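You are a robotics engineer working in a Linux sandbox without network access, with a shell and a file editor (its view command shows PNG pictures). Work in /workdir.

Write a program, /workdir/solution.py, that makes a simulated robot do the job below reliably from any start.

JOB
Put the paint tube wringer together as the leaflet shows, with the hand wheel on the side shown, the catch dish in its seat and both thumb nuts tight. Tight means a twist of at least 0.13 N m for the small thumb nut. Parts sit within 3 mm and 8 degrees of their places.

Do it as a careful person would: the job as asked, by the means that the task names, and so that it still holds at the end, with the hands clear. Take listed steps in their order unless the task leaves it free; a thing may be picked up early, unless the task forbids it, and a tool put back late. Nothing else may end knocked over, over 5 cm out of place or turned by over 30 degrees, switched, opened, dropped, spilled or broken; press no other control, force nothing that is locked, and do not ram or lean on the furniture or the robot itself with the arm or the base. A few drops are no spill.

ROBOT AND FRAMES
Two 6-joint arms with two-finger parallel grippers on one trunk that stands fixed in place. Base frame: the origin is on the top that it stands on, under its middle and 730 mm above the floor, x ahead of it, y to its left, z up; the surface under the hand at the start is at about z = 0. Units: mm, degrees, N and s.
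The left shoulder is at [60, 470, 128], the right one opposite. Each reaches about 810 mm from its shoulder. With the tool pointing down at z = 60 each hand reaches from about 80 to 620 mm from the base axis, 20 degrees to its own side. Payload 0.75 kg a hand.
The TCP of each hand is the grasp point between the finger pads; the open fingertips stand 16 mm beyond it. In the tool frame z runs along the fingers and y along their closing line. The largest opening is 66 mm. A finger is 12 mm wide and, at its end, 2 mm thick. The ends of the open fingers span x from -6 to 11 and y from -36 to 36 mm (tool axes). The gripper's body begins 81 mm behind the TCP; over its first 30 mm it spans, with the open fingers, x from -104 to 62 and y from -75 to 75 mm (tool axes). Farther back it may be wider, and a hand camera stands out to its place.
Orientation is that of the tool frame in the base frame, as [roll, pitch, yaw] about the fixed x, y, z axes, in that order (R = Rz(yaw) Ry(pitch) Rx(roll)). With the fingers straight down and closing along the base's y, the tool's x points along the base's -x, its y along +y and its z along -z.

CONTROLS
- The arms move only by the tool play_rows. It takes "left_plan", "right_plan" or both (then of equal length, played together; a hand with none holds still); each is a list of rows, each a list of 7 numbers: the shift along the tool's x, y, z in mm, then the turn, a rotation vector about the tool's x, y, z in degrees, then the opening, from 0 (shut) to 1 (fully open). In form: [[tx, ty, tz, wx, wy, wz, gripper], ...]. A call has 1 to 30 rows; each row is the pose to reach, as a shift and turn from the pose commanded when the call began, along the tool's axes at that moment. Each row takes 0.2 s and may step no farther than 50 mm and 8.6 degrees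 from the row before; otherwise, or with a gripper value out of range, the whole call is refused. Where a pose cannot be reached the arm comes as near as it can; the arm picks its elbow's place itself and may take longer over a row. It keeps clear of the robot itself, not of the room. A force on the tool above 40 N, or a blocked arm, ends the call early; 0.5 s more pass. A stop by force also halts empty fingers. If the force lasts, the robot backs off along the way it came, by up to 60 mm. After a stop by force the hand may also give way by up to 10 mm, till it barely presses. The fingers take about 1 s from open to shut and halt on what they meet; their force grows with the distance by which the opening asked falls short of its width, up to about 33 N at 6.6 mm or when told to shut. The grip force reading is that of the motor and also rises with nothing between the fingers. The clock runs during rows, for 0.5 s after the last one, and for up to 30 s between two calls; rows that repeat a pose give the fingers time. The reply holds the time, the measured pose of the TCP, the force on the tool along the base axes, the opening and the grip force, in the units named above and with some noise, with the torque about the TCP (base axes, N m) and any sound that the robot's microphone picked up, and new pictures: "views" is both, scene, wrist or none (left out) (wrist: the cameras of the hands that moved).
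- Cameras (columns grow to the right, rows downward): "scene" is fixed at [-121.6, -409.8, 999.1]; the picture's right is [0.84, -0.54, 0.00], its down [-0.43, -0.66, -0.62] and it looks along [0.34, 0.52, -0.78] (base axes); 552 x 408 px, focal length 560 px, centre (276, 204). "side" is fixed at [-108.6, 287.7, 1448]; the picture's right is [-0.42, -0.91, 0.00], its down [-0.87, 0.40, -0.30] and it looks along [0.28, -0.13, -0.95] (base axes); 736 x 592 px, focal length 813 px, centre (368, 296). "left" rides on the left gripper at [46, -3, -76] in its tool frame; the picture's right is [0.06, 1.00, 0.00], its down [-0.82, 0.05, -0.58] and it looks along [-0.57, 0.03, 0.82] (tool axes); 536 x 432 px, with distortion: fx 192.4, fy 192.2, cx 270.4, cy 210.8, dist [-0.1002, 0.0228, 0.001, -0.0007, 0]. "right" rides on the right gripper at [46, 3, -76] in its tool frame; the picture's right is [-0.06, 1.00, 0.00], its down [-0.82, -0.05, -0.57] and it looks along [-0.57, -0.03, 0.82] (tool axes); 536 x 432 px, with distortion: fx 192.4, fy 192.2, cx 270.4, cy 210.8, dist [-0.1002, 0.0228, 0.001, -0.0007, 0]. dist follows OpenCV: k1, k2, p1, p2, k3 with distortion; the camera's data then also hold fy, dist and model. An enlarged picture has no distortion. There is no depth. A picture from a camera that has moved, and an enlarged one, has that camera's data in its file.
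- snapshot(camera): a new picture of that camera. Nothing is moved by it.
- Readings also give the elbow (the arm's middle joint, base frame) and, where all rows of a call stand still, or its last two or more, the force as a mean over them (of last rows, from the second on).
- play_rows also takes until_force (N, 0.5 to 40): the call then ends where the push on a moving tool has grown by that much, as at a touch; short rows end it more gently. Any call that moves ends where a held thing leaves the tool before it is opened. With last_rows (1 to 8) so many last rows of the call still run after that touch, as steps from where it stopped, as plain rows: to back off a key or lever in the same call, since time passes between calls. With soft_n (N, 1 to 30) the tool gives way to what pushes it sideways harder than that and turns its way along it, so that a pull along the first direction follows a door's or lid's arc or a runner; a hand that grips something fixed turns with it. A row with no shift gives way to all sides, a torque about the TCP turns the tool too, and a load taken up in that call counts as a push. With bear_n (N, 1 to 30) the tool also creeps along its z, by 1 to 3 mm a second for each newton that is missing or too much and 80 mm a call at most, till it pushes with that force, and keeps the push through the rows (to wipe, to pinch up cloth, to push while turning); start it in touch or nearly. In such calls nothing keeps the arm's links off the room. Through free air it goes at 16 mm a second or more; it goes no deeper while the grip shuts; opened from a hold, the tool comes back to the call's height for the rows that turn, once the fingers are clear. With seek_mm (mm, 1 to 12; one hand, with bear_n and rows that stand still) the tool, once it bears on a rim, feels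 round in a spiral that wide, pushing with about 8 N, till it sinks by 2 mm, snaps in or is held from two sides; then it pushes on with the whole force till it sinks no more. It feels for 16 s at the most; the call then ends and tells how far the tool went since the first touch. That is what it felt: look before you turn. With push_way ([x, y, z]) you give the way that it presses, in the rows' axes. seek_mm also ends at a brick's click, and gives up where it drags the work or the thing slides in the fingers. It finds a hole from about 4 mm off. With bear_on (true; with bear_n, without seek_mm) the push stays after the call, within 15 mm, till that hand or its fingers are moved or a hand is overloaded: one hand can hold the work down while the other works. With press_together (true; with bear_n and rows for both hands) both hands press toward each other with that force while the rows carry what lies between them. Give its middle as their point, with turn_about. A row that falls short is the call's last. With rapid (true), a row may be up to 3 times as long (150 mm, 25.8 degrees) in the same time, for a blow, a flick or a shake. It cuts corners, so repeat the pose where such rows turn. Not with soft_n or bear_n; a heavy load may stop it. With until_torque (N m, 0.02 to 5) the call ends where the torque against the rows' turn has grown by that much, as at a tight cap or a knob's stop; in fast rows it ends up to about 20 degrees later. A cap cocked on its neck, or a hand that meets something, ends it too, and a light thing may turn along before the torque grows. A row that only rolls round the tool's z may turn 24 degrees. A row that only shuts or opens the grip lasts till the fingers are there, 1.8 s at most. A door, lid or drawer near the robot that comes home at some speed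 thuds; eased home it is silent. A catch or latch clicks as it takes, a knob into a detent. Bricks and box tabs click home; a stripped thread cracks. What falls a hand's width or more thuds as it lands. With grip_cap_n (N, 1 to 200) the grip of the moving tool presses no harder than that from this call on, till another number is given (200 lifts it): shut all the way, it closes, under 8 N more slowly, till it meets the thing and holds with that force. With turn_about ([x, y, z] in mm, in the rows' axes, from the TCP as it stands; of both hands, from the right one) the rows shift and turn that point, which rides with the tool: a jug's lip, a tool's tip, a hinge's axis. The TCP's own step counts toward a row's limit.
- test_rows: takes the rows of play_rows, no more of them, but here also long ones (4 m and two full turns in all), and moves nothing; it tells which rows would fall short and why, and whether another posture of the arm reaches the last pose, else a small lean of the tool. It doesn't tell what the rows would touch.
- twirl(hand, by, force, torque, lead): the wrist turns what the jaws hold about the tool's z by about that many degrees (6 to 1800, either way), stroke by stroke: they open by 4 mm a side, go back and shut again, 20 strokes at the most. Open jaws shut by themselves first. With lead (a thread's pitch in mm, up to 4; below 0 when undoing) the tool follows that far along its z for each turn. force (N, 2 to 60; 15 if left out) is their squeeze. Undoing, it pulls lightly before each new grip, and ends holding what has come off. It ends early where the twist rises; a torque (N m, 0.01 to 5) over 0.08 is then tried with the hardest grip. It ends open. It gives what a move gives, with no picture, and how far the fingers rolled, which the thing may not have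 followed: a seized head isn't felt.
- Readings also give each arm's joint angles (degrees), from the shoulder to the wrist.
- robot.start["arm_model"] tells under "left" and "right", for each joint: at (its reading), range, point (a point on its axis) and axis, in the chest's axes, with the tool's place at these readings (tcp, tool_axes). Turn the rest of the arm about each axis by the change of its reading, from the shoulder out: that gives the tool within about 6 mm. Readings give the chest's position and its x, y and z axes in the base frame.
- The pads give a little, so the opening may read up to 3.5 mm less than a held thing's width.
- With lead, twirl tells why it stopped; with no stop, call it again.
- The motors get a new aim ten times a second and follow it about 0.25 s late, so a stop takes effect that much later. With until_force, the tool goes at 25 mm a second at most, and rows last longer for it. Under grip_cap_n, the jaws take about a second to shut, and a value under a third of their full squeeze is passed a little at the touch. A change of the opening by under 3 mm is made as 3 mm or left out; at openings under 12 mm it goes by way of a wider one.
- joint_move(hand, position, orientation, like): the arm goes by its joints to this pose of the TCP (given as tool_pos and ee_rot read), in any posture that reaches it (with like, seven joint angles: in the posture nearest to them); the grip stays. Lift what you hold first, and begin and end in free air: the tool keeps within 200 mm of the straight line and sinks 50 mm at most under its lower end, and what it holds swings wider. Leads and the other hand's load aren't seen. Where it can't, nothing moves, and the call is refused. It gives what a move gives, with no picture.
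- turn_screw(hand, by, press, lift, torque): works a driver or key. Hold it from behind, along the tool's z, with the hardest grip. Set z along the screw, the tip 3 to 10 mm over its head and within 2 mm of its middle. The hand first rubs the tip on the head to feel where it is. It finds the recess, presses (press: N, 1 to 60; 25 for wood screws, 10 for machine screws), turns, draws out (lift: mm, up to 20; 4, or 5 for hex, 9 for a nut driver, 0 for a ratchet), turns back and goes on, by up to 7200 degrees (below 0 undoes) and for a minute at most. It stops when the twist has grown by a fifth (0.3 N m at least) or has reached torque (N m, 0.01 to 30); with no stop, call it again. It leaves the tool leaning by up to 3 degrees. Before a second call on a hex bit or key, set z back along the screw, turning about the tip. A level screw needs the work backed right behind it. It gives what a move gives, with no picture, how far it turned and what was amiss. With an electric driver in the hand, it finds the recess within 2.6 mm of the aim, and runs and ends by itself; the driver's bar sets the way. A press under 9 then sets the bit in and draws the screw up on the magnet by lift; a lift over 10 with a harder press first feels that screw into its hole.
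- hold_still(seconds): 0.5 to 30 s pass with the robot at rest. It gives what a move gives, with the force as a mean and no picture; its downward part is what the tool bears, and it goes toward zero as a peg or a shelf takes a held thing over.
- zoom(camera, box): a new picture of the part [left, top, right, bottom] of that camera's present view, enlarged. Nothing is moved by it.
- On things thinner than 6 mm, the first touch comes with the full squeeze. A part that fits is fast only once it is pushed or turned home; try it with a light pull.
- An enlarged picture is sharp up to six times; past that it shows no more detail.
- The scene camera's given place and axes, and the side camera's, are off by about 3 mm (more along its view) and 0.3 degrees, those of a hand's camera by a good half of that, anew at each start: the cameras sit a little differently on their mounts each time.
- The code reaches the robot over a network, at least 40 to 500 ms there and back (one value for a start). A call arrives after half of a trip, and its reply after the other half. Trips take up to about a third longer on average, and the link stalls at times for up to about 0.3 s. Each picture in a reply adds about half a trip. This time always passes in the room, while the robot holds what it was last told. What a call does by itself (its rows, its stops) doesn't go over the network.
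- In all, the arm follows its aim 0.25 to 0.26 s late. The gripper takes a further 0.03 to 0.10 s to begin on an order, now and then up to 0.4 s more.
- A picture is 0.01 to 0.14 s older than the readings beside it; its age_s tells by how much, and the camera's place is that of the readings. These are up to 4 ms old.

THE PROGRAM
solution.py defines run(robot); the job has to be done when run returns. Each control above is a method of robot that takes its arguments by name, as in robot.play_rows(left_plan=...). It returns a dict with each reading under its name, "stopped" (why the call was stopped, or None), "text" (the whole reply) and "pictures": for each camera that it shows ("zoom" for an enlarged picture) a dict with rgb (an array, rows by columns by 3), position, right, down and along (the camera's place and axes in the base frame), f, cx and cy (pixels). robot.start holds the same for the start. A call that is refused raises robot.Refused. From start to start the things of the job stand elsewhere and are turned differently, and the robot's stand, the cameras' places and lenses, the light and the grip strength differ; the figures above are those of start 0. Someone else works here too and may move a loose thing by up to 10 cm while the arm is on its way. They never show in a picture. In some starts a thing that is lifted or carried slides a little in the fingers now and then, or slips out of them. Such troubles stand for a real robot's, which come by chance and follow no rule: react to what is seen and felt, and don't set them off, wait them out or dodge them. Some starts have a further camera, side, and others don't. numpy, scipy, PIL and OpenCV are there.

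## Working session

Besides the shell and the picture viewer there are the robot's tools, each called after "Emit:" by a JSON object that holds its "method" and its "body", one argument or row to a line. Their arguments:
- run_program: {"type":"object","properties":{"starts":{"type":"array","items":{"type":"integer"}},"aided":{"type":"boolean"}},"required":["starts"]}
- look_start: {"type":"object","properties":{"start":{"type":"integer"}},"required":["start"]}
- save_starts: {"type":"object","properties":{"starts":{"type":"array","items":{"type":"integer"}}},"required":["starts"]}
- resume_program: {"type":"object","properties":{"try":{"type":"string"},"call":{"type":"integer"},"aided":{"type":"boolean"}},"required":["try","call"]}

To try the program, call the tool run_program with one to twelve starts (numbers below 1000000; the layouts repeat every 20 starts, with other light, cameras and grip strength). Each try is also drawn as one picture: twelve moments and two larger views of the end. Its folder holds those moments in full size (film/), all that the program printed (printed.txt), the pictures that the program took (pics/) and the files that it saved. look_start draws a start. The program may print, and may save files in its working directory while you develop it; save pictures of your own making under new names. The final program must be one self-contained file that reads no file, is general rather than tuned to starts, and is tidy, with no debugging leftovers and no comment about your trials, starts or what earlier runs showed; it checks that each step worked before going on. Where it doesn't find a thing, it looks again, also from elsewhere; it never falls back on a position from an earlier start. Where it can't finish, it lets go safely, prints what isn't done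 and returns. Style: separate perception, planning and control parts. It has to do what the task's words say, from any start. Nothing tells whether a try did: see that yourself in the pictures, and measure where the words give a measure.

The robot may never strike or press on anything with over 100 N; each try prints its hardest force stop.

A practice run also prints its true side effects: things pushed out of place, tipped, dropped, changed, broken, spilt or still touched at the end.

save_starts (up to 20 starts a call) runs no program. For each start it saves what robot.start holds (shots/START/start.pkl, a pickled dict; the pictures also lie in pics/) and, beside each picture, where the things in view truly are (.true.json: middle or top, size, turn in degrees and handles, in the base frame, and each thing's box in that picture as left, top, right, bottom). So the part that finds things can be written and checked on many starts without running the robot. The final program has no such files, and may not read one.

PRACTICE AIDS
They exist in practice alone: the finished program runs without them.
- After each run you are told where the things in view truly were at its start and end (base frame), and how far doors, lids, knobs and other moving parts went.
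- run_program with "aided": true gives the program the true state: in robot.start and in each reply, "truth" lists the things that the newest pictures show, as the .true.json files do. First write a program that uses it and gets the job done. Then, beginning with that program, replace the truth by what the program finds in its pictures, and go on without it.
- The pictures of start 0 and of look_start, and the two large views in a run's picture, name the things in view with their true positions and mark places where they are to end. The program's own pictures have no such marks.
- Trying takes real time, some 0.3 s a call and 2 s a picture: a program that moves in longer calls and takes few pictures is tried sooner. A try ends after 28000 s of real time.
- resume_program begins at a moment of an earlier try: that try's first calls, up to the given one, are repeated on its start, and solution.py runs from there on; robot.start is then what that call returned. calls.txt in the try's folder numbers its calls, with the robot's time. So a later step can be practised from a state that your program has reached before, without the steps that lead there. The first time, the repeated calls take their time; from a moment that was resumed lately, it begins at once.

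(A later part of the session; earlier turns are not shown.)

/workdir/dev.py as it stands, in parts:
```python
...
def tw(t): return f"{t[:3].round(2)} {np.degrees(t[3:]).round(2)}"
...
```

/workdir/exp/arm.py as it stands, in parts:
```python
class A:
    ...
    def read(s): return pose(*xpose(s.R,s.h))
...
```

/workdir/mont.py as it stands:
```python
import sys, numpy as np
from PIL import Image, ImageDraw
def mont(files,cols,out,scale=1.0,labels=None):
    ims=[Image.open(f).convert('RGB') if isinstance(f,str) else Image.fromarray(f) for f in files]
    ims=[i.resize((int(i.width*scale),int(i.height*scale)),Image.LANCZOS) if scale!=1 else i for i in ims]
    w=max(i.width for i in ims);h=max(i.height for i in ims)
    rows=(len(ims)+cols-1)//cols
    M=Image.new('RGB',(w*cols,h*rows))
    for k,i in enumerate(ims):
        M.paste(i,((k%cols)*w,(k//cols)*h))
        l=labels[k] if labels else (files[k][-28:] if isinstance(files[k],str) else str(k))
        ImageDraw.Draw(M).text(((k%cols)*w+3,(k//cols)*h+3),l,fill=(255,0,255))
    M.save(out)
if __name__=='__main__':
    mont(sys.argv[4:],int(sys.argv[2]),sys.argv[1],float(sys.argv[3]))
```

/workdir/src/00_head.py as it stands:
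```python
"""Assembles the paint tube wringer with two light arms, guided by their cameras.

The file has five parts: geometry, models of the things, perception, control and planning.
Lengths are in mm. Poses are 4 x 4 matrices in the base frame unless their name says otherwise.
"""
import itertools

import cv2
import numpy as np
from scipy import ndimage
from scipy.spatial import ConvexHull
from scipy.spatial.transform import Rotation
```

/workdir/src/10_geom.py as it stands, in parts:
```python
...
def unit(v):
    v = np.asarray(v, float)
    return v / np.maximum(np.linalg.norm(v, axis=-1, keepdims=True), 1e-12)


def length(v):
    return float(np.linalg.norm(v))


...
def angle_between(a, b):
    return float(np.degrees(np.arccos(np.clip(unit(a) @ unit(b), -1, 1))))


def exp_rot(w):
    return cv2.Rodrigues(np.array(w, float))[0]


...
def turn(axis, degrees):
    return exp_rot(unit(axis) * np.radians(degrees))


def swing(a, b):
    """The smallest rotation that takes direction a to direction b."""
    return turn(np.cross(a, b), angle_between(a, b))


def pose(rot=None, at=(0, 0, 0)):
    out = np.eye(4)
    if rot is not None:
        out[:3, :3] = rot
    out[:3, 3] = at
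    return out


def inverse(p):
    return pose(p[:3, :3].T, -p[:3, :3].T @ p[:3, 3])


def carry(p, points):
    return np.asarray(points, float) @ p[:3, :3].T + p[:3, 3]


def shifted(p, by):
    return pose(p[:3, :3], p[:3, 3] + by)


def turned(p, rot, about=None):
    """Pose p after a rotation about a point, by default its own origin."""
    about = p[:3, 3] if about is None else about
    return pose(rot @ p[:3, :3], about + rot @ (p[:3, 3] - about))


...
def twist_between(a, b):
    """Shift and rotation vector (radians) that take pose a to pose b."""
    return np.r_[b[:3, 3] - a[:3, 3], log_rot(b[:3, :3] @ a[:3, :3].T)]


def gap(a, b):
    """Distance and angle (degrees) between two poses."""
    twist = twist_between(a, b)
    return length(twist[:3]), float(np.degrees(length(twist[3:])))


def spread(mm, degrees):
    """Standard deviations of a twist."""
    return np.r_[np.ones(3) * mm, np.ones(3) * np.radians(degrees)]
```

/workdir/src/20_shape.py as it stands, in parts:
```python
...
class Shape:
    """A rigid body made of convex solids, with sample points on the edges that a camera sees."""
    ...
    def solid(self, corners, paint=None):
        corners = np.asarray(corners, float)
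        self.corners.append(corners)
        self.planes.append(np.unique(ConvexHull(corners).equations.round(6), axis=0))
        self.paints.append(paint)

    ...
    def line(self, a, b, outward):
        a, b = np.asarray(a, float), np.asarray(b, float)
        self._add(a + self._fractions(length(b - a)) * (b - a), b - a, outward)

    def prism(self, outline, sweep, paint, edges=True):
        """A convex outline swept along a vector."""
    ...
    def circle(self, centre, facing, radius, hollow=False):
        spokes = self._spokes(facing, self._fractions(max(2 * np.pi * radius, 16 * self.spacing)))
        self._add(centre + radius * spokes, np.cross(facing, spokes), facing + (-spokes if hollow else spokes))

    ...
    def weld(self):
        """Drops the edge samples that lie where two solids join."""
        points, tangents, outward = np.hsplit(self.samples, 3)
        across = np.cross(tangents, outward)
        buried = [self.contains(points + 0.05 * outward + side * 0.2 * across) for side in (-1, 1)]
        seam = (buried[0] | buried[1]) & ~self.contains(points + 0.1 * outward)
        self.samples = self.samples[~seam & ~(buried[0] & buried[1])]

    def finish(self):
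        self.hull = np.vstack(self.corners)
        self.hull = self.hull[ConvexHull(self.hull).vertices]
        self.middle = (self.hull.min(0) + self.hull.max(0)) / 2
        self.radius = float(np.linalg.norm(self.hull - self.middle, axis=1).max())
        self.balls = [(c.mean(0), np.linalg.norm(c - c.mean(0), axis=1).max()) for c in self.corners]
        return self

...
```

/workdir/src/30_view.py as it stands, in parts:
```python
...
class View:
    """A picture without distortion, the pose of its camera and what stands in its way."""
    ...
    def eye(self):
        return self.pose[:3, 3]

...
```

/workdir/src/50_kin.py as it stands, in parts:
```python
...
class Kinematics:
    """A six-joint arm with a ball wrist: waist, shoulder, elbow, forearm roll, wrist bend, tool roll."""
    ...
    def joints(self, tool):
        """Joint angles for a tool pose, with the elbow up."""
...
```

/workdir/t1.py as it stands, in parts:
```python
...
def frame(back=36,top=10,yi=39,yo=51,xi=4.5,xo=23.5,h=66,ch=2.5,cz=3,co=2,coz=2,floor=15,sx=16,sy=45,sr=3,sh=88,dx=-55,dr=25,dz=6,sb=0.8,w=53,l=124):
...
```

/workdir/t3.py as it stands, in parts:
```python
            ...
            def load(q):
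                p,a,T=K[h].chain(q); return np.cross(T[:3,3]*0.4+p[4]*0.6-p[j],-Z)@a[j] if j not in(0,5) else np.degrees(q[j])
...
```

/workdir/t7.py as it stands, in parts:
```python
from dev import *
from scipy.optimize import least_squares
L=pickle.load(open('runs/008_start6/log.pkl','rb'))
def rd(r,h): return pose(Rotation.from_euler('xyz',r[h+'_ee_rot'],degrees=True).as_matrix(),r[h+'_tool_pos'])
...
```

View /workdir/v/c.png

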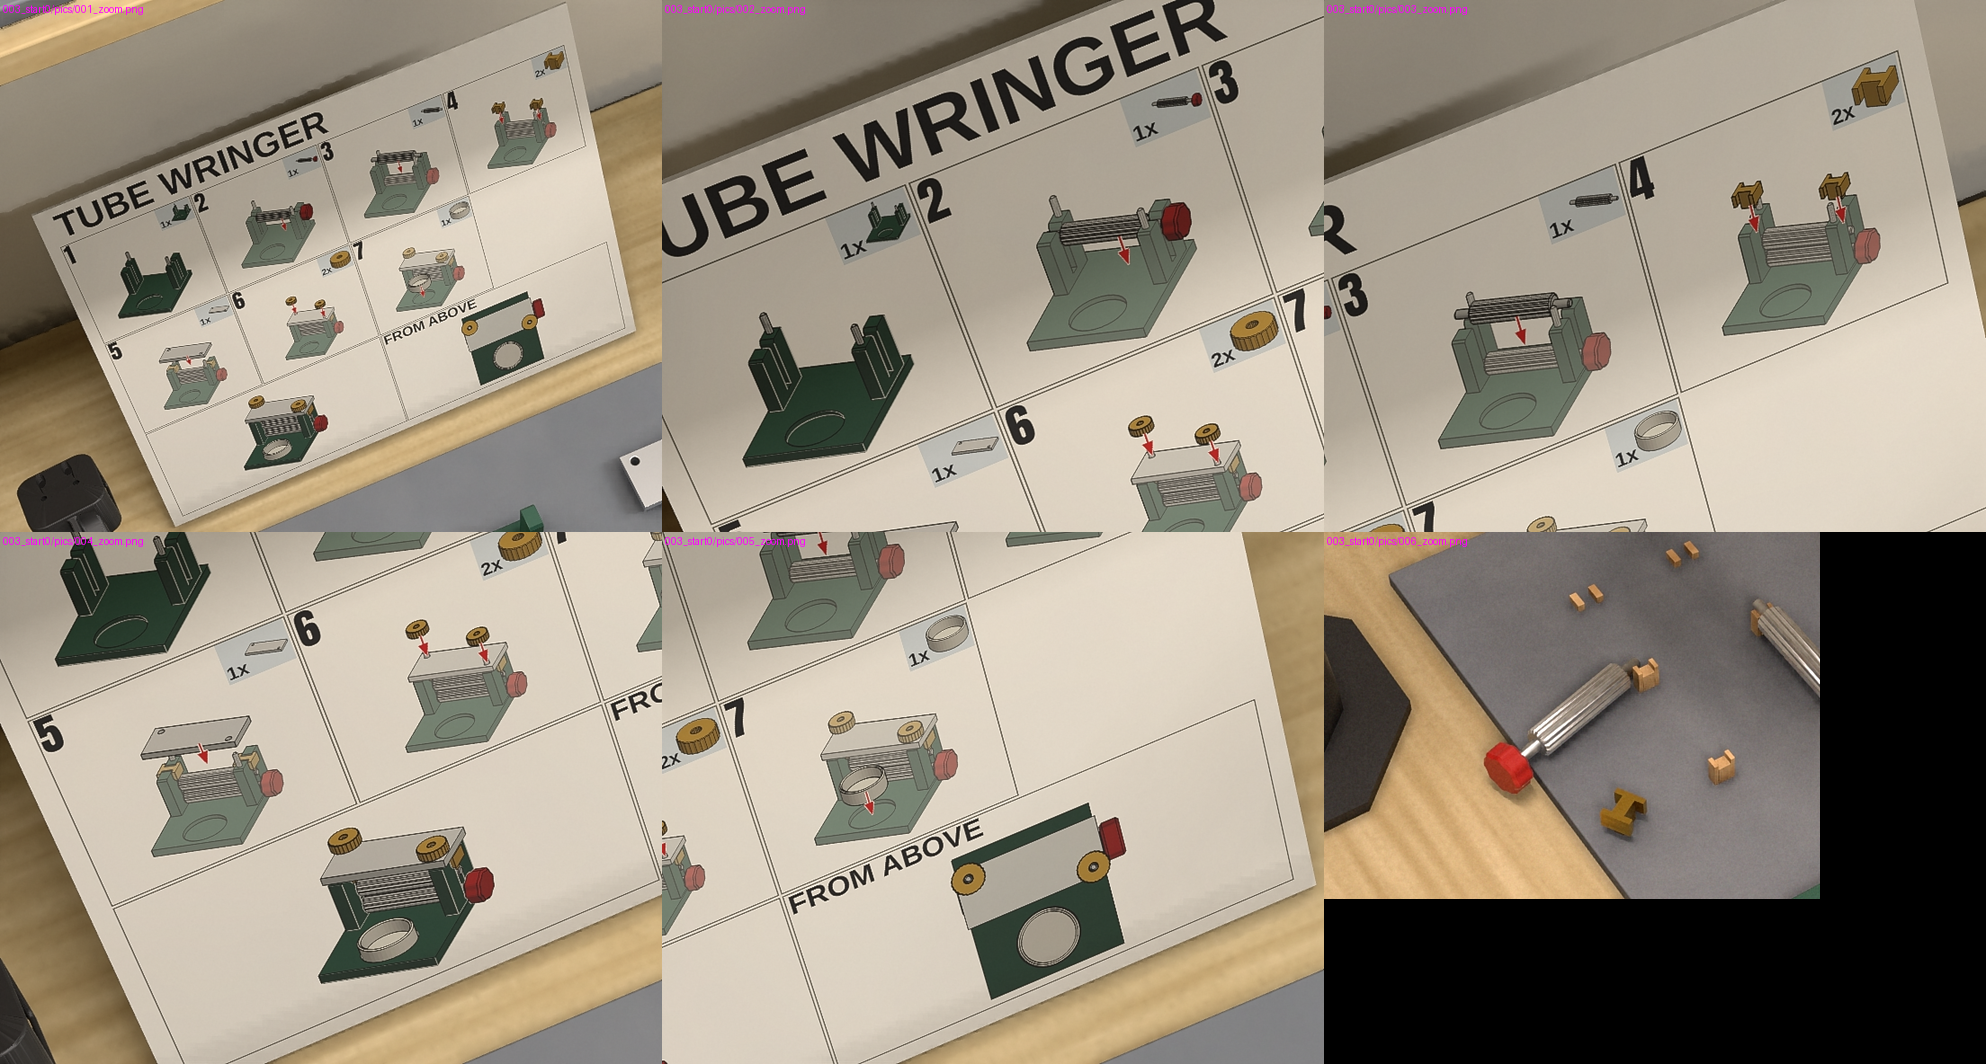

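```bash
cd /workdir && cat > t8.py <<'EOF'
from dev import *
def rd(r,h): return pose(Rotation.from_euler('xyz',r[h+'_ee_rot'],degrees=True).as_matrix(),r[h+'_tool_pos'])
for f in ['runs/004_start1','runs/005_start0','runs/008_start6']:
    L=pickle.load(open(f+'/log.pkl','rb')); print(f); last={}
    m0={h:inverse(rd(L[0][2],h))@View(L[0][2]['pictures'][h]).pose for h in ('left','right')}
    K={h:Kinematics(L[0][2]['arm_model'][h],L[0][2]['chest position']) for h in m0}
    c=0
    for n,k,r in L:
        if 'time' in r: last.update(r)
        for cam,p in r['pictures'].items():
            h=k.get('camera',cam)
            if h in m0 and c<22:
                c+=1
                T=rd(last,h); m=inverse(T)@View(p).pose
                print(n,h,tw(twist_between(m0[h],m)),last[h+'_opening'],np.degrees(K[h].joints(T)).round(0))
r=L[5][2]; print(r['text']); print([k for k in r])
EOF
python3 t8.py
```

```text
runs/004_start1
start right [0. 0. 0.] [0. 0. 0.] 66.1 [ 51.  22.  57.   0. 101.  50.]
start left [0. 0. 0.] [0. 0. 0.] 66.1 [-52.  31.  51.  -0.  99. -52.]
snapshot left [-0.05 -0.2  -0.27] [-0.02 -0.01 -0.01] 66.1 [-59.  61.   6.   1. 114. -59.]
zoom left [-0.05 -0.2  -0.37] [-0.01 -0.02 -0.01] 66.1 [-59.  61.   6.   1. 114. -59.]
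snapshot left [-0.05  0.01  0.04] [ 0.02 -0.05  0.05] 66.1 [-59.  64.   1.   1. 116. -59.]
zoom left [-0.05  0.14 -1.56] [ 0.33 -0.24  0.06] 66.1 [-59.  64.   1.   1. 116. -59.]
snapshot left [0.2  0.12 0.17] [-0.2   0.12  0.02] 66.1 [-59.  62.   5.   1. 113. -52.]
zoom left [0.2  0.12 0.27] [-0.23  0.14  0.02] 66.1 [-59.  62.   5.   1. 113. -52.]
snapshot left [-0.21 -0.08 -0.11] [-0.04  0.02  0.01] 66.1 [-59.  64.   5.   1. 111. -32.]
zoom left [-0.12 -0.13 -0.11] [-0.05  0.03  0.01] 66.1 [-59.  64.   5.   1. 111. -32.]
snapshot left [-0.24  0.14 -0.07] [-0.01  0.02  0.04] 66.1 [-59.  64.   6.   1. 110. -30.]
zoom left [-0.24  0.14 -0.07] [-0.01  0.02  0.05] 66.1 [-59.  64.   6.   1. 110. -30.]
play_rows left [-0.18  0.22 -0.  ] [ 0.05  0.02 -0.  ] 47.9 [-59.  66.   6.   1. 108. -15.]
play_rows left [-0.11  0.14 -0.02] [ 0.05 -0.07 -0.  ] 25.8 [-59.  66.   6.   1. 109. -15.]
play_rows left [-0.41 -0.19  0.12] [ 0.02  0.01 -0.02] 20.1 [-59.  65.   6.   1. 109. -15.]
play_rows left [-0.14 -0.19 -0.02] [-0.03 -0.02 -0.01] 0.0 [-59.  66.   5.   1. 109. -15.]
zoom left [-0.14 -0.19 -0.02] [-0.03 -0.02 -0.01] 0.0 [-59.  66.   5.   1. 109. -15.]
runs/005_start0
start right [0. 0. 0.] [0. 0. 0.] 65.9 [ 0.  7. 88. -0. 85.  0.]
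start left [0. 0. 0.] [0. 0. 0.] 65.9 [-29.  -7.  76.   0. 112. -29.]
snapshot left [ 0.3  -0.29 -0.3 ] [-0.04  0.08 -0.02] 65.9 [-52.  32.  56.   0.  92. -52.]
zoom left [ 0.3  -0.29 -0.3 ] [-0.04  0.08 -0.03] 65.9 [-52.  32.  56.   0.  92. -52.]
snapshot left [ 0.13 -0.25 -0.49] [-0.08  0.07  0.01] 65.9 [-50.  37.  61.  -0.  83. -49.]
zoom left [ 0.13 -0.25 -0.49] [-0.08  0.07  0.01] 65.9 [-50.  37.  61.  -0.  83. -49.]
snapshot left [ 0.41 -0.07 -0.17] [-0.08  0.06  0.07] 65.9 [-58.  29.  80.   0.  71. -58.]
zoom left [ 0.31 -0.07 -0.07] [-0.08  0.06  0.06] 65.9 [-58.  29.  80.   0.  71. -58.]
snapshot left [-0.54 -0.27 -0.32] [-0.06 -0.06  0.08] 65.9 [-50.  37.  62.  -0.  82.  41.]
zoom left [-0.54 -0.37 -0.22] [-0.05 -0.05  0.08] 65.9 [-50.  37.  62.  -0.  82.  41.]
snapshot left [-0.4  -0.21 -0.22] [-0.09 -0.05  0.06] 65.9 [-41.  27.  86.  -0.  68.  49.]
zoom left [-0.4  -0.21 -0.22] [-0.09 -0.05  0.06] 65.9 [-41.  27.  86.  -0.  68.  49.]
snapshot left [-0.13 -0.45 -0.14] [-0.04 -0.04  0.04] 65.9 [-50.  37.  62.  -0.  82.  -4.]
zoom left [-0.13 -0.45 -0.14] [-0.04 -0.04  0.04] 65.9 [-50.  37.  62.  -0.  82.  -4.]
snapshot left [-0.92 -0.34  0.21] [-0.15 -0.03  0.02] 65.9 [-50.  37.  62.   0.  82.  86.]
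zoom left [-0.99 -0.27  0.21] [-0.14 -0.03  0.02] 65.9 [-50.  37.  62.   0.  82.  86.]
snapshot left [-0.7   0.11 -0.22] [-0.11  0.    0.02] 65.9 [-50.  37.  62.  -0.  82. 130.]
zoom left [-0.7   0.11 -0.22] [-0.11  0.    0.02] 65.9 [-50.  37.  62.  -0.  82. 130.]
snapshot left [-0.85 -0.23  0.42] [0.12 0.08 0.03] 65.9 [-34.  -8. 129.  -0.  59.  56.]
zoom left [-0.85 -0.33  0.42] [0.13 0.08 0.03] 65.9 [-34.  -8. 129.  -0.  59.  56.]
snapshot left [-0.04 -0.28  0.17] [ 0.01 -0.01  0.01] 65.9 [-34.  -8. 129.   0.  59.  -5.]
zoom left [-0.04 -0.28  0.07] [ 0.01 -0.02  0.01] 65.9 [-34.  -8. 129.   0.  59.  -5.]
runs/008_start6
start right [0. 0. 0.] [0. 0. 0.] 65.9 [ 53.  34.  46.   0. 101.  53.]
start left [0. 0. 0.] [0. 0. 0.] 65.9 [-41.  19.  69.  -0.  94. -40.]
snapshot left [-0.3  -0.16  0.19] [-0.04  0.01 -0.09] 65.9 [  -4.    1.  147.  171.   23. -174.]
zoom left [-0.3  -0.16  0.19] [-0.04  0.01 -0.09] 65.9 [  -4.    1.  147.  171.   23. -174.]
snapshot left [-0.4   0.04 -0.34] [-0.1  -0.   -0.05] 65.9 [ -25.    1.  146.  153.   23. -162.]
zoom left [-0.32  0.04 -0.28] [-0.1   0.   -0.05] 65.9 [ -25.    1.  146.  153.   23. -162.]
snapshot left [-0.49 -0.02 -0.43] [-0.02  0.06 -0.03] 65.9 [ -40.    7.  139.  146.   23. -157.]
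zoom left [-0.41 -0.02 -0.37] [-0.02  0.07 -0.03] 65.9 [ -40.    7.  139.  146.   23. -157.]
snapshot right [ 0.23  0.16 -0.57] [-0.04  0.1  -0.14] 65.9 [  27.   13.  132. -151.   21.  160.]
zoom right [ 0.23  0.16 -0.57] [-0.04  0.11 -0.14] 65.9 [  27.   13.  132. -151.   21.  160.]
snapshot right [ 0.34  0.15 -0.96] [-0.03  0.11 -0.06] 65.9 [  37.   22.  118.  169.   15. -171.]
zoom right [ 0.34  0.15 -0.96] [-0.03  0.12 -0.06] 65.9 [  37.   22.  118.  169.   15. -171.]
snapshot right [ 0.49  0.58 -1.08] [-0.07  0.16 -0.1 ] 65.9 [  43.   18.  124.  159.   17. -164.]
zoom right [ 0.57  0.58 -1.02] [-0.07  0.16 -0.1 ] 65.9 [  43.   18.  124.  159.   17. -164.]
snapshot left [-0.27 -0.1   0.39] [ 0.12  0.15 -0.13] 65.9 [ -52.   20.   95.    0.   65. -102.]
zoom left [-0.19 -0.17  0.59] [ 0.15  0.15 -0.14] 65.9 [ -52.   20.   95.    0.   65. -102.]
snapshot left [-0.52 -0.82 -0.37] [-0.13  0.02  0.05] 65.9 [-38.  13.  99. -81.  48. 101.]
zoom left [-0.52 -0.82 -0.37] [-0.13  0.02  0.04] 65.9 [-38.  13.  99. -81.  48. 101.]
snapshot left [-0.37 -0.91 -0.2 ] [-0.16  0.02  0.02] 65.9 [-38.  13.  99. -81.  48. 101.]
zoom left [-0.37 -0.91 -0.2 ] [-0.16  0.02  0.02] 65.9 [-38.  13.  99. -81.  48. 101.]
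snapshot left [-0.68 -0.92 -0.22] [-0.2   0.04  0.02] 65.9 [-38.  13.  99. -81.  49. 101.]
zoom left [-0.65 -0.92 -0.31] [-0.2   0.04  0.02] 65.9 [-38.  13.  99. -81.  49. 101.]
time: 8.5
left_tool_pos: [385.3, 458.5, 63.9]
left_ee_rot: [179.7, 54.6, 179.7]
left_force: [1.5, 0.3, 5.1]
left_mean force: [1.81, -0.13, 4.76]
left_wrist_torque: [0.13, 0.16, -0.13]
left_opening: 65.9
left_grip_force: 0.0
left_joint angles: [4.1, -10.5, 0.0, 158.5, -171.1, 22.7, 174.0]
left_elbow: [64.0, 470.0, 434.0]
right_tool_pos: [330.7, -428.4, 235.1]
right_ee_rot: [-179.8, -1.2, 179.8]
right_force: [5.1, 2.3, 2.7]
right_mean force: [5.85, 2.03, 2.58]
right_wrist_torque: [-0.03, 0.06, -0.13]
right_opening: 65.9
right_grip_force: 0.1
right_joint angles: [8.8, -15.3, 0.0, 105.0, 0.0, 91.6, 8.9]
right_elbow: [39.0, -473.1, 433.1]
left joints allow a turn about the tool's z of: [350.0, 0.0]
chest position: [0.3, 0.0, 127.8]
chest axes: [[1.0, 0.0, 0.0], [0.0, 1.0, 0.0], [0.0, 0.0, 1.0]]
['stopped', 'text', 'time', 'left_tool_pos', 'left_ee_rot', 'left_force', 'left_mean force', 'left_wrist_torque', 'left_opening', 'left_grip_force', 'left_joint angles', 'left_elbow', 'right_tool_pos', 'right_ee_rot', 'right_force', 'right_mean force', 'right_wrist_torque', 'right_opening', 'right_grip_force', 'right_joint angles', 'right_elbow', "left joints allow a turn about the tool's z of", 'chest position', 'chest axes', 'truth', 'pictures']
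```

```bash
cd /workdir && python3 -c "
import pickle,numpy as np
s=pickle.load(open('shots/0/start.pkl','rb'))
m=s['arm_model']['left']
for k in m: print(k,m[k])
p=s['pictures']['left']; print({k:v for k,v in p.items() if k!='rgb'})
L=pickle.load(open('runs/008_start6/log.pkl','rb'))
for n,k,r in L:
    if n=='zoom': p=r['pictures']['zoom']; print(k['box'],p['rgb'].shape,round(p['f'],1),round(p['cx'],1),round(p['cy'],1))
" | head -24; python3 mont.py v/a.png 5 0.7 shots/{0..19}/pics/*scene.png
```

```text
at [29.28, -17.75, 0.0, 87.11, -0.06, 111.7, 29.14]
range [[-175.0, 175.0], [-104.0, 70.0], [0.0, 0.0], [2.0, 178.0], [-175.0, 175.0], [-105.0, 126.0], [-175.0, 175.0]]
point [[60.0, 470.0, -48.0], [60.0, 470.0, 0.0], [60.0, 470.0, 0.0], [29.7, 487.0, 303.9], [193.0, 395.4, 374.4], [274.6, 349.7, 409.6], [273.0, 350.7, 304.9]]
axis [[0.0, 0.0, -1.0], [0.489, 0.8723, 0.0], [0.0, 0.0, 0.0], [0.489, 0.8723, 0.0], [-0.8163, 0.4577, -0.3524], [0.4887, 0.8724, 0.0009], [0.0157, -0.0099, 0.9998]]
slides [False, False, False, False, False, False, False]
tcp [271.5, 351.7, 209.9]
tool_axes [[-0.9999, 0.0012, 0.015], [0.0014, 1.0, 0.0098], [-0.0149, 0.0099, -0.9998]]
{'position': array([225.8, 348.2, 415.1]), 'right': array([-0.0575,  0.9983,  0.0098]), 'down': array([0.8257, 0.0421, 0.5626]), 'along': array([ 0.5612,  0.0405, -0.8267]), 'f': 192.4, 'cx': 270.4, 'cy': 210.8, 'fy': 192.2, 'dist': array([-0.1002,  0.0228,  0.001 , -0.0007,  0.    ]), 'model': 'radial', 'age_s': 0.026}
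[189, 63, 348, 191] (434, 536, 3) 596.8 273.7 495.4
[191, 59, 350, 187] (434, 536, 3) 592.9 266.9 507.4
[104, 0, 437, 267] (434, 536, 3) 275.3 266.9 343.8
[171, 45, 371, 206] (434, 536, 3) 468.3 265.6 445.4
[184, 59, 343, 187] (434, 536, 3) 592.6 290.8 507.3
[104, 2, 431, 265] (434, 536, 3) 280.2 271.7 346.3
[131, 45, 399, 261] (434, 536, 3) 345.6 278.3 335.5
[161, 73, 379, 248] (434, 536, 3) 436.2 268.3 343.1
[161, 73, 378, 248] (434, 536, 3) 438.2 269.6 343.8
[161, 73, 378, 248] (434, 536, 3) 438.2 269.6 343.8
[0, 0, 536, 432] (434, 536, 3) 171.5 269.3 212.1
[170, 130, 370, 290] (434, 536, 3) 492.4 268.6 219.4
[0, 0, 536, 432] (434, 536, 3) 171.5 269.3 212.1
[170, 130, 370, 290] (434, 536, 3) 492.4 268.6 219.4
[0, 0, 536, 432] (434, 536, 3) 171.5 269.3 212.1
[170, 130, 370, 290] (434, 536, 3) 492.4 268.6 219.4
```

View /workdir/v/a.png

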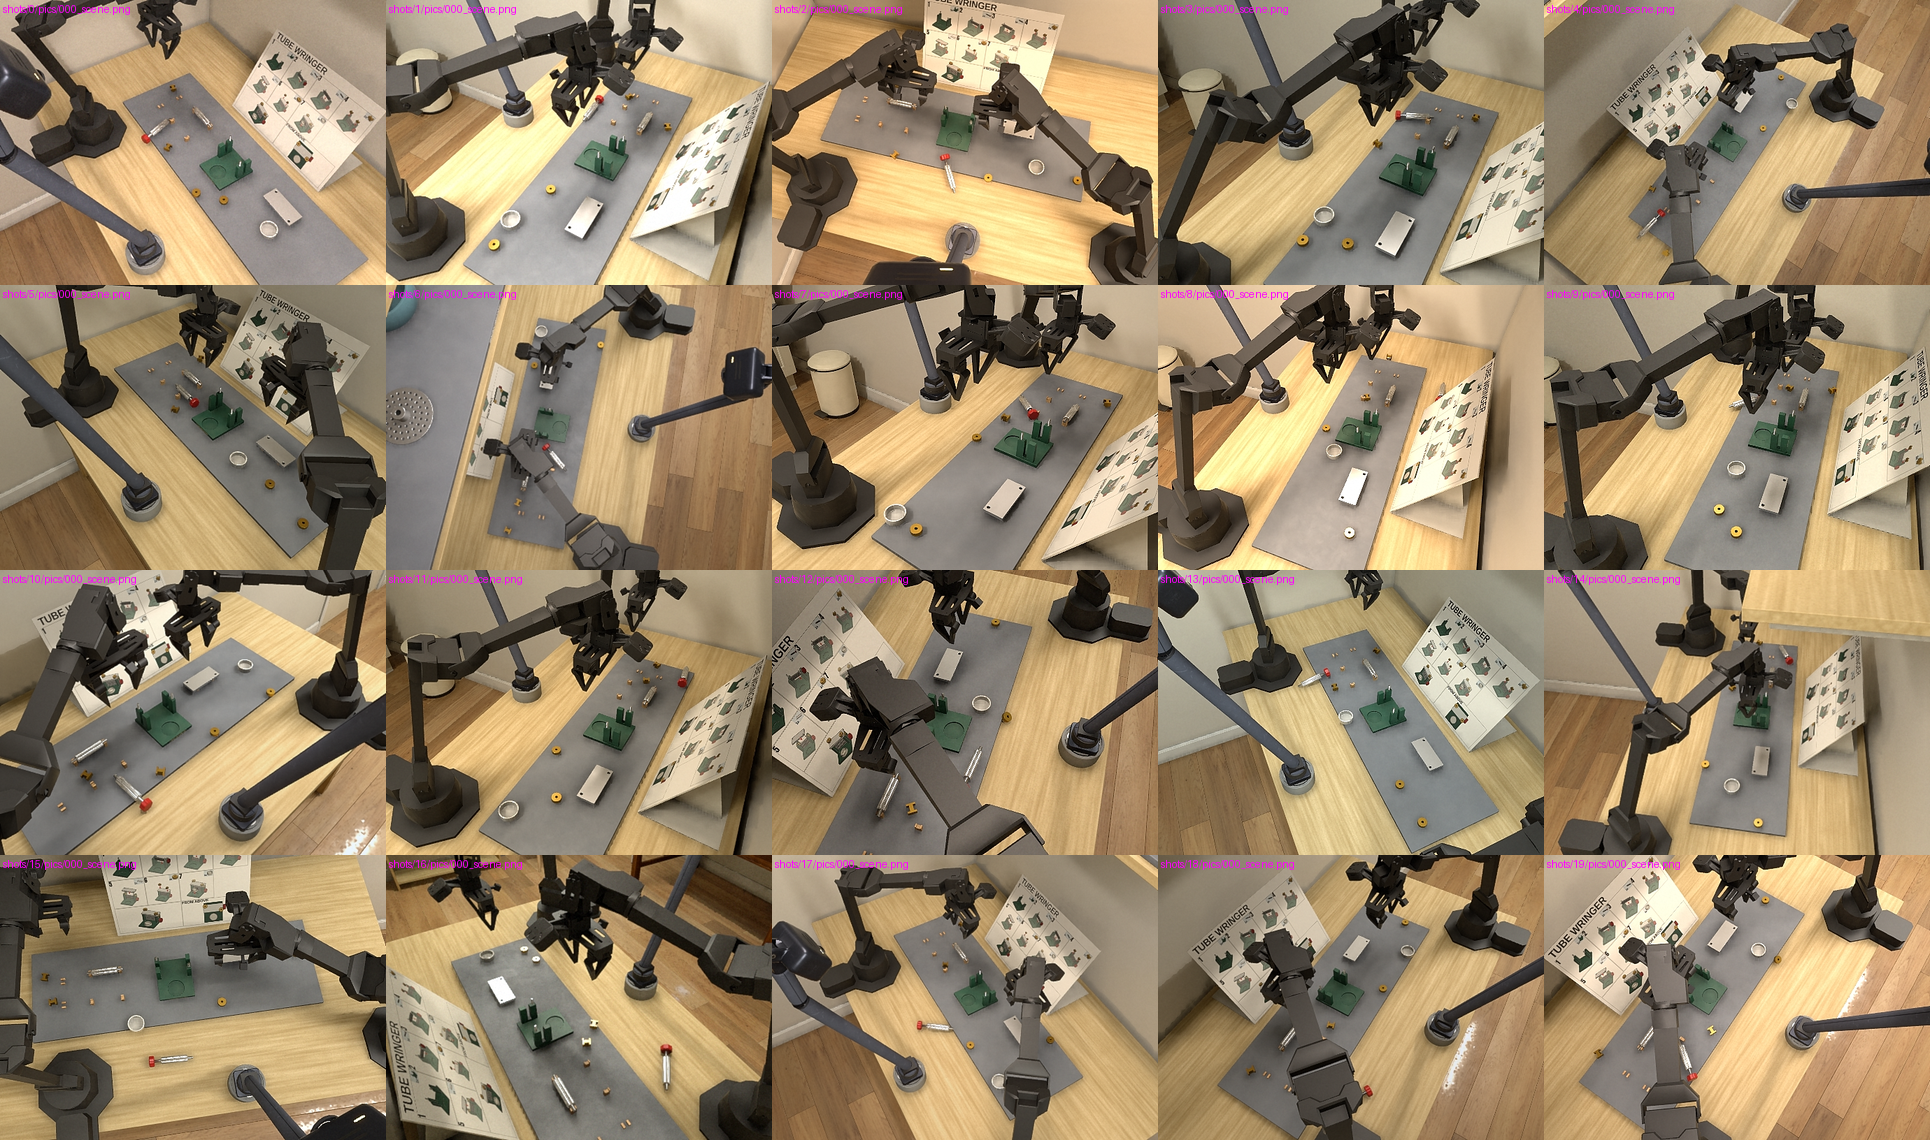

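```bash
cd /workdir && cat > src/25_models.py <<'EOF'

# The frame's origin lies on the board between the posts. The rollers run along its y and the
# dish lies towards its -x. The origins of the rollers are their middles, those of the other
# parts the middles of their undersides.
BOARD_TOP = 12.0
BOARD_XS, BOARD_YS = (-160, 120), (-430, 430)
POST_TOP, STUD_TOP, BRIDGE_TOP = 66.0, 88.0, 74.0
STUDS = ((16, 45), (-16, -45))
SEAT = np.array([-57.1, 0, 9.8])
FINGERTIP = 16.0


def frame_shape():
    shape = Shape(3.0)
    shape.box((-87.9, 35.9), (-52.8, 52.8), (0, SEAT[2]), "green")
    post = ((4.6, SEAT[2]), (23.9, SEAT[2]), (23.9, 63.8), (22.1, POST_TOP), (6.5, POST_TOP), (4.6, 62.9))
    for x, y in STUDS:
        shape.box((-4.6, 4.6), (y - 5.9, y + 5.9), (SEAT[2], 17.9), "green")
        for side in (-1, 1):
            shape.prism([(side * across, y - 5.9, z) for across, z in post], 11.8 * Y, "green")
        shape.rod((x, y, POST_TOP), (x, y, STUD_TOP - 1.9), 2.95, "steel", (0, 1.0))
    shape.weld()
    shape.circle(SEAT, Z, 25.2, hollow=True)
    return shape.finish()


def roller_shape(with_wheel):
    shape = Shape(2.0)
    shape.rod(-38 * Y, 38 * Y, 9.9, "steel", (1.7, 1.7))
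    shape.rod(38 * Y, 53 * Y, 4, "steel", (None, 0.3))
    if with_wheel:
        shape.rod(-38 * Y, -56.2 * Y, 4, "steel", (None, None))
        shape.rod(-56.2 * Y, -71 * Y, 15.5, "red", (2.0, 2.0))
    else:
        shape.rod(-38 * Y, -53 * Y, 4, "steel", (None, 0.3))
    return shape.finish()


def block_shape():
    shape = Shape(1.2)
    web = ((2.2, 0), (4.1, 1.8), (4.1, 19.4), (-4.1, 19.4), (-4.1, 1.8), (-2.2, 0))
    flange = ((8.0, 7.2), (10.7, 7.2), (10.7, 19.4), (6.65, 19.4), (6.65, 9.2))
    shape.prism([(x, -6.65, z) for x, z in web], 13.3 * Y, "brass")
    for side in (-1, 1):
        shape.prism([(-10, side * y, z) for y, z in flange], 20 * X, "brass")
    shape.weld()
    return shape.finish()


def bridge_shape():
    shape = Shape(2.0)
    shape.box((-24, 24), (-55, 55), (0, 8), "steel")
    for x, y in STUDS:
        shape.circle(np.array([x, y, 8.0]), Z, 3.75, hollow=True)
        shape.circle(np.array([x, y, 0.0]), -Z, 3.75, hollow=True)
    return shape.finish()


def nut_shape():
    shape = Shape(1.2)
    shape.rod(4 * Z, 14 * Z, 12.8, "brass", (0, 0.3))
    shape.rod(0 * Z, 4 * Z, 6.5, "brass", (0, None))
    shape.circle(14 * Z, Z, 3.35, hollow=True)
    shape.circle(0 * Z, -Z, 3.35, hollow=True)
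    return shape.finish()


def dish_shape():
    shape = Shape(2.0)
    shape.rod(0 * Z, 18 * Z, 24, "white", (1.8, 0.2))
    shape.circle(18 * Z, Z, 20.7, hollow=True)
    return shape.finish()


def board_shape():
    """The board with the wooden rests that are fixed on it, in the frame's axes."""
    shape = Shape(10.0)
    shape.box(BOARD_XS, BOARD_YS, (-BOARD_TOP, 0))
    for x, y in itertools.product((25, -65), (160, 250)):
        shape.box((x - 8, x + 8), (y - 4, y + 4), (0, 20), edges=False)
    for x in (22, 8, -53, -67):
        shape.box((x - 3, x + 3), (328, 342), (0, 7), edges=False)
    for y in (-165, -225):
        shape.box((5, 45), (y - 6, y + 6), (0, 10), edges=False)
    return shape.finish()


# A finger's cross sections: tool z, least and greatest x, inner face and outer face from the jaw.
FINGER = ((16, -2.5, 9.5, 0, 3), (0, -8, 13, 1.2, 11), (-25, -18, 21, 4, 21), (-48, -26, 33, 6, 26), (-81, -26, 33, 6, 28))


def finger_screens(opening):
    """The two fingers, a little larger than they are, as things that hide others."""
    shape = Shape()
    for side, pair in itertools.product((-1, 1), zip(FINGER, FINGER[1:])):
        shape.solid([(x, side * (opening / 2 + y), z) for z, x0, x1, y0, y1 in pair
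                     for x in (x0, x1) for y in (y0 - 0.7, y1 + 2)])
    return shape.finish()


def finger_outlines(opening):
    """The edges of the fingertips that the hand's own camera sees."""
    shape = Shape(0.8)
    for side in (-1, 1):
        near, far = (np.array([x, side * (opening / 2 - 0.15), 15.0]) for x in (8.4, -1.0))
        outer = near + side * 3.96 * Y
        shape.line(0.9 * near + 0.1 * far, 0.1 * near + 0.9 * far, Z)
        for corner, way in ((far, (-0.384, side * 0.11, -1)), (outer, (0.19, side * 0.467, -1))):
            shape.line(corner + 2 * np.array(way), corner + 20 * np.array(way), Z)
    shape.box((-1, 1), (-1, 1), (39, 41), edges=False)
    return shape.finish()


def grid(*ranges):
    return np.stack(np.meshgrid(*ranges, indexing="ij"), axis=-1).reshape(-1, len(ranges))


@functools.lru_cache(maxsize=64)
def hand_points(opening):
    """Points on the fingertips, on the rest of the fingers and on the gripper's body."""
    fingers = []
    for z in (16, 12, 8, 3, -3, -10, -18, -28, -38, -48, -62):
        x0, x1, y0, y1 = (np.interp(-z, -np.array(FINGER)[:, 0], column) for column in np.array(FINGER).T[1:])
        ys = opening / 2 + np.linspace(y0, y1, 2 if z > 5 else 3)
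        fingers.append(grid(np.linspace(min(x0, -6), max(x1, 11), 5), np.r_[ys, -ys], [z]))
    fingers = np.vstack(fingers)
    body = np.vstack([grid(np.linspace(-35, 35, 5), np.linspace(-75, 75, 9), [-81, -125]),
                      grid(np.linspace(-110, -50, 4), [-28, 0, 28], [-81, -135]),
                      grid([45, 64], [-24, 0, 24], [-72, -125]),
                      grid([-35, 0, 35], [-35, 0, 35], [-170, -225])])
    return fingers[fingers[:, 2] > -5], fingers[fingers[:, 2] <= -5], body


class Grasp:
    """Where the tool stands in a part's frame when it holds it."""

    def __init__(self, tool, width, cost):
        self.tool, self.width, self.cost = tool, width, cost


def grasps_round(closing, width, spots, depths, pad_x=2.5, most=180):
    """Grasps that close along one axis of a part, from all sides of that axis.

    A spot is a point between the pads with its cost, a depth how far the fingertips pass it.
    """
    grasps = []
    for pitch, sign, (spot, cost) in itertools.product(np.arange(-172.5, 181, 7.5), (-1, 1), spots):
        approach = turn(closing, pitch) @ -Z
        rot = np.column_stack([np.cross(sign * closing, approach), sign * closing, approach])
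        for rank, depth in enumerate(depths if abs(pitch) <= most else ()):
            tool = pose(rot, spot - rot @ (pad_x, 0, FINGERTIP - depth))
            grasps.append(Grasp(tool, width, cost + 6 * rank))
    return grasps


class Kind:
    """A kind of part: its shape, the turns that leave it the same, how it can lie and be held."""

    def __init__(self, name, shape, grasps, ups, axis=None, flip=None):
        self.name, self.shape, self.grasps, self.axis = name, shape, grasps, axis
        self.tools = np.array([grasp.tool for grasp in grasps])
        self.rests = [turn(X, 180) if up[2] < -0.5 else swing(up, Z) for up in ups]
        self.flips = [pose()] + ([] if flip is None else [pose(turn(flip, 180))])
        spins = [pose()] if axis is None else [pose(turn(axis, a)) for a in np.arange(0, 360, 10)]
        self.twins = np.array([spin @ other for spin in spins for other in self.flips])

    def levelled(self, where):
        """The same pose with a lying roller's z turned upward."""
        if self.axis is not Y:
            return where
        along = where[:3, 1]
        across = unit(np.cross(along, Z))
        return pose(np.column_stack([across, along, np.cross(across, along)]), where[:3, 3])

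    def nearest_twin(self, where, other):
        """Of the poses that look like where, the one nearest to the other pose."""
        twins = [where @ flip for flip in self.flips]
        if self.axis is not None:
            axis = other[:3, :3] @ self.axis
            twins = [pose(swing(axis, twin[:3, :3] @ self.axis) @ other[:3, :3], twin[:3, 3]) for twin in twins]
        return min(twins, key=lambda twin: gap(twin, other)[1])

    def miss(self, where, other):
        """Distance of the middles and angle between two poses of this part."""
        twin = self.nearest_twin(where, other)
        return length(self.middle(twin) - self.middle(other)), gap(twin, other)[1]

    def middle(self, where):
        return carry(where, self.shape.middle)


def roller_grasps(balance):
    spots = [((balance + y) * Y, abs(y)) for y in (0, 10, -10, 20, -20)]
    return grasps_round(X, 20.0, spots, (7.0, 5.0), most=38)


FRAME, BOARD = frame_shape(), board_shape()
WHEEL_ROLLER = Kind("hand wheel roller", roller_shape(True), roller_grasps(-3), [Z], axis=Y)
PLAIN_ROLLER = Kind("plain roller", roller_shape(False), roller_grasps(0), [Z], axis=Y, flip=Z)
BLOCK = Kind("bearing block", block_shape(),
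             grasps_round(Y, 21.4, [(14.5 * Z, 0)], (4.5,))
             + grasps_round(X, 20.0, [(13.3 * Z + y * Y, 25) for y in (-8.7, 8.7)], (4.0,)),
             [Z, X, Y, -Z], flip=Z)
BRIDGE = Kind("bridge bar", bridge_shape(), grasps_round(X, 48.0, [(4 * Z, 0)], (6.0, 2.0), most=46), [Z], flip=Z)
NUT = Kind("thumb nut", nut_shape(), grasps_round(X, 25.8, [(9 * Z, 0)], (6.0, 3.5), pad_x=0.5), [Z, -Z, X], axis=Z)
DISH = Kind("catch dish", dish_shape(), grasps_round(X, 48.0, [(12 * Z, 0)], (4.5, 2.5)), [Z, -Z], axis=Z)
EOF
python3 - <<'EOF'
import re
p='/workdir/src/00_head.py'; s=open(p).read()
s=s.replace("import itertools\n","import functools\nimport itertools\n").replace("from scipy.spatial import ConvexHull","from scipy.optimize import least_squares\nfrom scipy.spatial import ConvexHull")
open(p,'w').write(s)
p='/workdir/src/10_geom.py'; s=open(p).read()
s=s.replace('''    return turn(np.cross(a, b), angle_between(a, b))''','''    axis = np.cross(a, b)
    return turn(axis if length(axis) > 1e-9 else np.cross(a, (0.3, 0.5, 0.7)), angle_between(a, b))''')
open(p,'w').write(s)
EOF
cat > src/50_kin.py <<'EOF'

# ======================================================================================
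# Control
# ======================================================================================

class Setback(Exception):
    """A step did not work this time; it may be tried again."""


class Kinematics:
    """A six-joint arm with a ball wrist: waist, shoulder, elbow, forearm roll, wrist bend, tool roll."""

    LEAST = np.radians([-100, -60, 10, -110, 18, -170])
    MOST = np.radians([100, 79, 160, 110, 122, 170])

    def __init__(self, model, chest):
        points = np.array(model["point"], float)
        self.shoulder = points[1] + np.round(chest)
        self.links = np.linalg.norm([points[3] - points[1], points[5] - points[3], model["tcp"] - points[5]], axis=1)

    def chain(self, q, stretch=0.0):
        """The joints' points and axes, and the tool's pose."""
        upper, fore, hand = self.links + stretch
        rot, at, points, axes = np.eye(3), self.shoulder, [], []
        for angle, axis, link in zip(q, (Z, Y, Y, Z, Y, Z), (0, upper, fore, 0, hand, 0)):
            points.append(at)
            axes.append(rot @ axis)
            rot = rot @ exp_rot(axis * angle)
            at = at + link * rot[:, 2]
        return np.array(points), np.array(axes), pose(rot, at)

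    def tool(self, q):
        return self.chain(q)[2]

    def jacobian(self, q):
        points, axes, tool = self.chain(q)
        return np.hstack([np.cross(axes, tool[:3, 3] - points), axes]).T

    def levers(self, q):
        """For each joint, the lever with which the hand's weight turns it forward."""
        points, axes, tool = self.chain(q)
        return np.sum(np.cross(0.4 * tool[:3, 3] + 0.6 * points[4] - points, -Z) * axes, axis=1)

    def _wrist(self, tools):
        return tools[..., :3, 3] - self.links[2] * tools[..., :3, 2] - self.shoulder

    def spare_reach(self, tools):
        return self.links[0] + self.links[1] - np.linalg.norm(self._wrist(tools), axis=-1)

    def joints(self, tools):
        """Joint angles, with the elbow up, for one tool pose or an array of them."""
        upper, fore, _ = self.links
        out = self._wrist(tools).reshape(-1, 3)
        waist = np.arctan2(out[:, 1], out[:, 0])
        elbow = np.arccos(np.clip(((out ** 2).sum(1) - upper ** 2 - fore ** 2) / (2 * upper * fore), -1, 1))
        shoulder = (np.arctan2(np.hypot(out[:, 0], out[:, 1]), out[:, 2])
                    - np.arctan2(fore * np.sin(elbow), upper + fore * np.cos(elbow)))
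        forearm = Rotation.from_euler("ZY", np.column_stack([waist, shoulder + elbow])).as_matrix()
        rest = forearm.transpose(0, 2, 1) @ tools.reshape(-1, 4, 4)[:, :3, :3]
        q = np.column_stack([waist, shoulder, elbow, np.arctan2(rest[:, 1, 2], rest[:, 0, 2]),
                             np.arccos(np.clip(rest[:, 2, 2], -1, 1)), np.arctan2(rest[:, 2, 1], -rest[:, 2, 0])])
        return q.reshape(tools.shape[:-2] + (6,))

    def reaches(self, tools, margin=0.0):
        """Whether the joints stay this many degrees inside their limits."""
        q, margin = self.joints(tools), np.radians(margin)
        return np.all((q >= self.LEAST + margin) & (q <= self.MOST - margin), axis=-1)


class Calibration:
    """Where a hand and its camera truly are, given what the motors read.

    The errors are the joints' zeros, the bending of three joints under the hand's weight, the
    place of the shoulder, the lengths of the links and the camera's mount. They are fitted to
    pictures of the wringer's frame.
    """

    DOUBT = np.r_[np.radians([2.5] * 6), np.radians([0.5 / 300, 0.5 / 300, 0.4 / 80]), [5.0] * 3,
                  1.0, 1.0, 0.3, spread(0.35, 0.25)]

    def __init__(self, kinematics, mount):
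        self.kinematics = kinematics
        self.first_mount = mount
        self.errors = np.zeros(len(self.DOUBT))
        self.sightings = []

    def tool(self, q, errors=None):
        errors = self.errors if errors is None else errors
        bent = q + errors[:6]
        bent[[1, 2, 4]] += errors[6:9] * self.kinematics.levers(q)[[1, 2, 4]]
        return shifted(self.kinematics.chain(bent, errors[12:15])[2], errors[9:12])

    def mount(self, errors=None):
        """The camera's pose in the tool's frame."""
        errors = self.errors if errors is None else errors
        return shifted(turned(self.first_mount, exp_rot(errors[18:]), FINGERTIP * Z), errors[15:18])

    def joints(self, tool):
        """The readings at which the tool truly has this pose."""
        wanted = self.kinematics.joints(shifted(tool, -self.errors[9:12]))
        q = wanted - self.errors[:6]
        for _ in range(2):
            q = q + wanted - self.kinematics.joints(shifted(self.tool(q), -self.errors[9:12]))
        return q

    def add(self, q, camera, fit, frame):
        """Takes in a fit of the frame that was made with the camera assumed at this pose."""
        seen_from = frame @ inverse(fit.pose) @ camera
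        lever = np.eye(6)
        lever[:3, 3:] = np.cross(np.eye(3), camera[:3, 3] - fit.pose[:3, 3]).T
        variance = 4 * lever @ np.linalg.inv(fit.information) @ lever.T + np.diag(spread(0.35, 0.1) ** 2)
        self.sightings.append((q, seen_from, np.linalg.inv(np.linalg.cholesky(variance))))
        self.errors = least_squares(self._misses, self.errors / self.DOUBT, loss="soft_l1", f_scale=2.5).x * self.DOUBT

    def _misses(self, scaled):
        errors = scaled * self.DOUBT
        return np.concatenate([scaled] + [weight @ twist_between(self.tool(q, errors) @ self.mount(errors), seen_from)
                                          for q, seen_from, weight in self.sightings])
EOF
python3 -c "
from dev import *
for k in (WHEEL_ROLLER,BLOCK,NUT): print(len(k.grasps),len(k.twins))
print([len(x) for x in hand_points(30)])
L=pickle.load(open('runs/007_start3/log.pkl','rb'))
out=pickle.load(open('cal.pkl','rb'))
for D in sorted(set(o['D'] for o in out)):
  for h in ('left','right'):
    O=[o for o in out if o['D']==D and o['h']==h]; k=Kinematics(O[0]['am'],[0,0,128])
    e=np.degrees([o['qc']-o['q'] for o in O]); sg=np.array([o['sg'] for o in O]); m=(e[::2]+e[1::2])/2; d=(e[::2]-e[1::2])/2*sg[::2]
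    lv=np.array([k.levers(o['q']) for o in O[::2]])
    el=np.array([305.9*np.sin(o['q'][1]) for o in O[::2]])
    print(D,h)
    for j in range(6):
        A=np.c_[np.ones(len(lv)),lv[:,j]/100] if j!=1 else np.c_[np.ones(len(lv)),lv[:,j]/100,el/100]
        x=np.linalg.lstsq(A,m[:,j],rcond=None)[0]; y=np.linalg.lstsq(A,d[:,j],rcond=None)[0]
        print('  ',j,'lever',lv[:,j].min().round(),lv[:,j].max().round(),'mid',x.round(3).tolist(),(m[:,j]-A@x).std().round(2),'band',y.round(3).tolist(),(d[:,j]-A@y).std().round(2))
"
```

```text
220 36
288 2
192 36
[120, 180, 144]
runs/007_start3 left
   0 lever 0.0 0.0 mid [-0.017, 0.0] 0.12 band [0.275, 0.0] 0.13
   1 lever 247.0 535.0 mid [-2.174, 0.484, -0.666] 0.17 band [-0.47, 0.285, -0.078] 0.14
   2 lever 289.0 317.0 mid [0.398, -0.352] 0.27 band [0.678, -0.132] 0.26
   3 lever -15.0 16.0 mid [-0.054, -1.057] 0.08 band [0.069, -0.341] 0.09
   4 lever -9.0 20.0 mid [0.074, -0.692] 0.2 band [0.035, 0.965] 0.18
   5 lever -0.0 0.0 mid [-0.014, 0.0] 0.18 band [0.345, -0.0] 0.16
runs/007_start3 right
   0 lever 0.0 0.0 mid [0.014, 0.0] 0.17 band [0.341, 0.0] 0.11
   1 lever 215.0 525.0 mid [-3.447, 0.943, -1.287] 0.16 band [-1.567, 0.697, -0.541] 0.15
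   2 lever 278.0 312.0 mid [3.596, -1.338] 0.37 band [1.012, -0.198] 0.21
   3 lever -20.0 17.0 mid [-0.003, -0.763] 0.08 band [0.083, 0.121] 0.08
   4 lever -19.0 13.0 mid [-0.082, 0.282] 0.25 band [0.095, 0.5] 0.13
   5 lever -0.0 0.0 mid [0.002, 0.0] 0.2 band [0.344, 0.0] 0.13
runs/007_start9 left
   0 lever 0.0 0.0 mid [0.018, 0.0] 0.08 band [0.202, 0.0] 0.08
   1 lever 249.0 534.0 mid [-0.337, -0.059, -0.278] 0.09 band [0.715, -0.059, 0.166] 0.1
   2 lever 289.0 313.0 mid [-0.069, -0.176] 0.12 band [1.836, -0.488] 0.16
   3 lever -16.0 16.0 mid [0.009, -0.565] 0.08 band [0.099, -0.117] 0.07
   4 lever -10.0 17.0 mid [-0.001, -0.118] 0.13 band [0.07, -0.085] 0.14
   5 lever -0.0 0.0 mid [0.02, -0.0] 0.1 band [0.33, -0.0] 0.11
runs/007_start9 right
   0 lever 0.0 0.0 mid [0.024, 0.0] 0.06 band [0.228, 0.0] 0.08
   1 lever 221.0 514.0 mid [1.78, -0.832, 0.558] 0.15 band [0.739, -0.095, 0.254] 0.09
   2 lever 278.0 316.0 mid [-4.095, 1.195] 0.28 band [0.479, -0.0] 0.15
   3 lever -20.0 18.0 mid [0.006, -0.442] 0.06 band [0.115, -0.16] 0.08
   4 lever -19.0 17.0 mid [-0.035, -0.809] 0.16 band [0.045, -0.701] 0.09
   5 lever -0.0 0.0 mid [0.019, 0.0] 0.09 band [0.254, 0.0] 0.11
```

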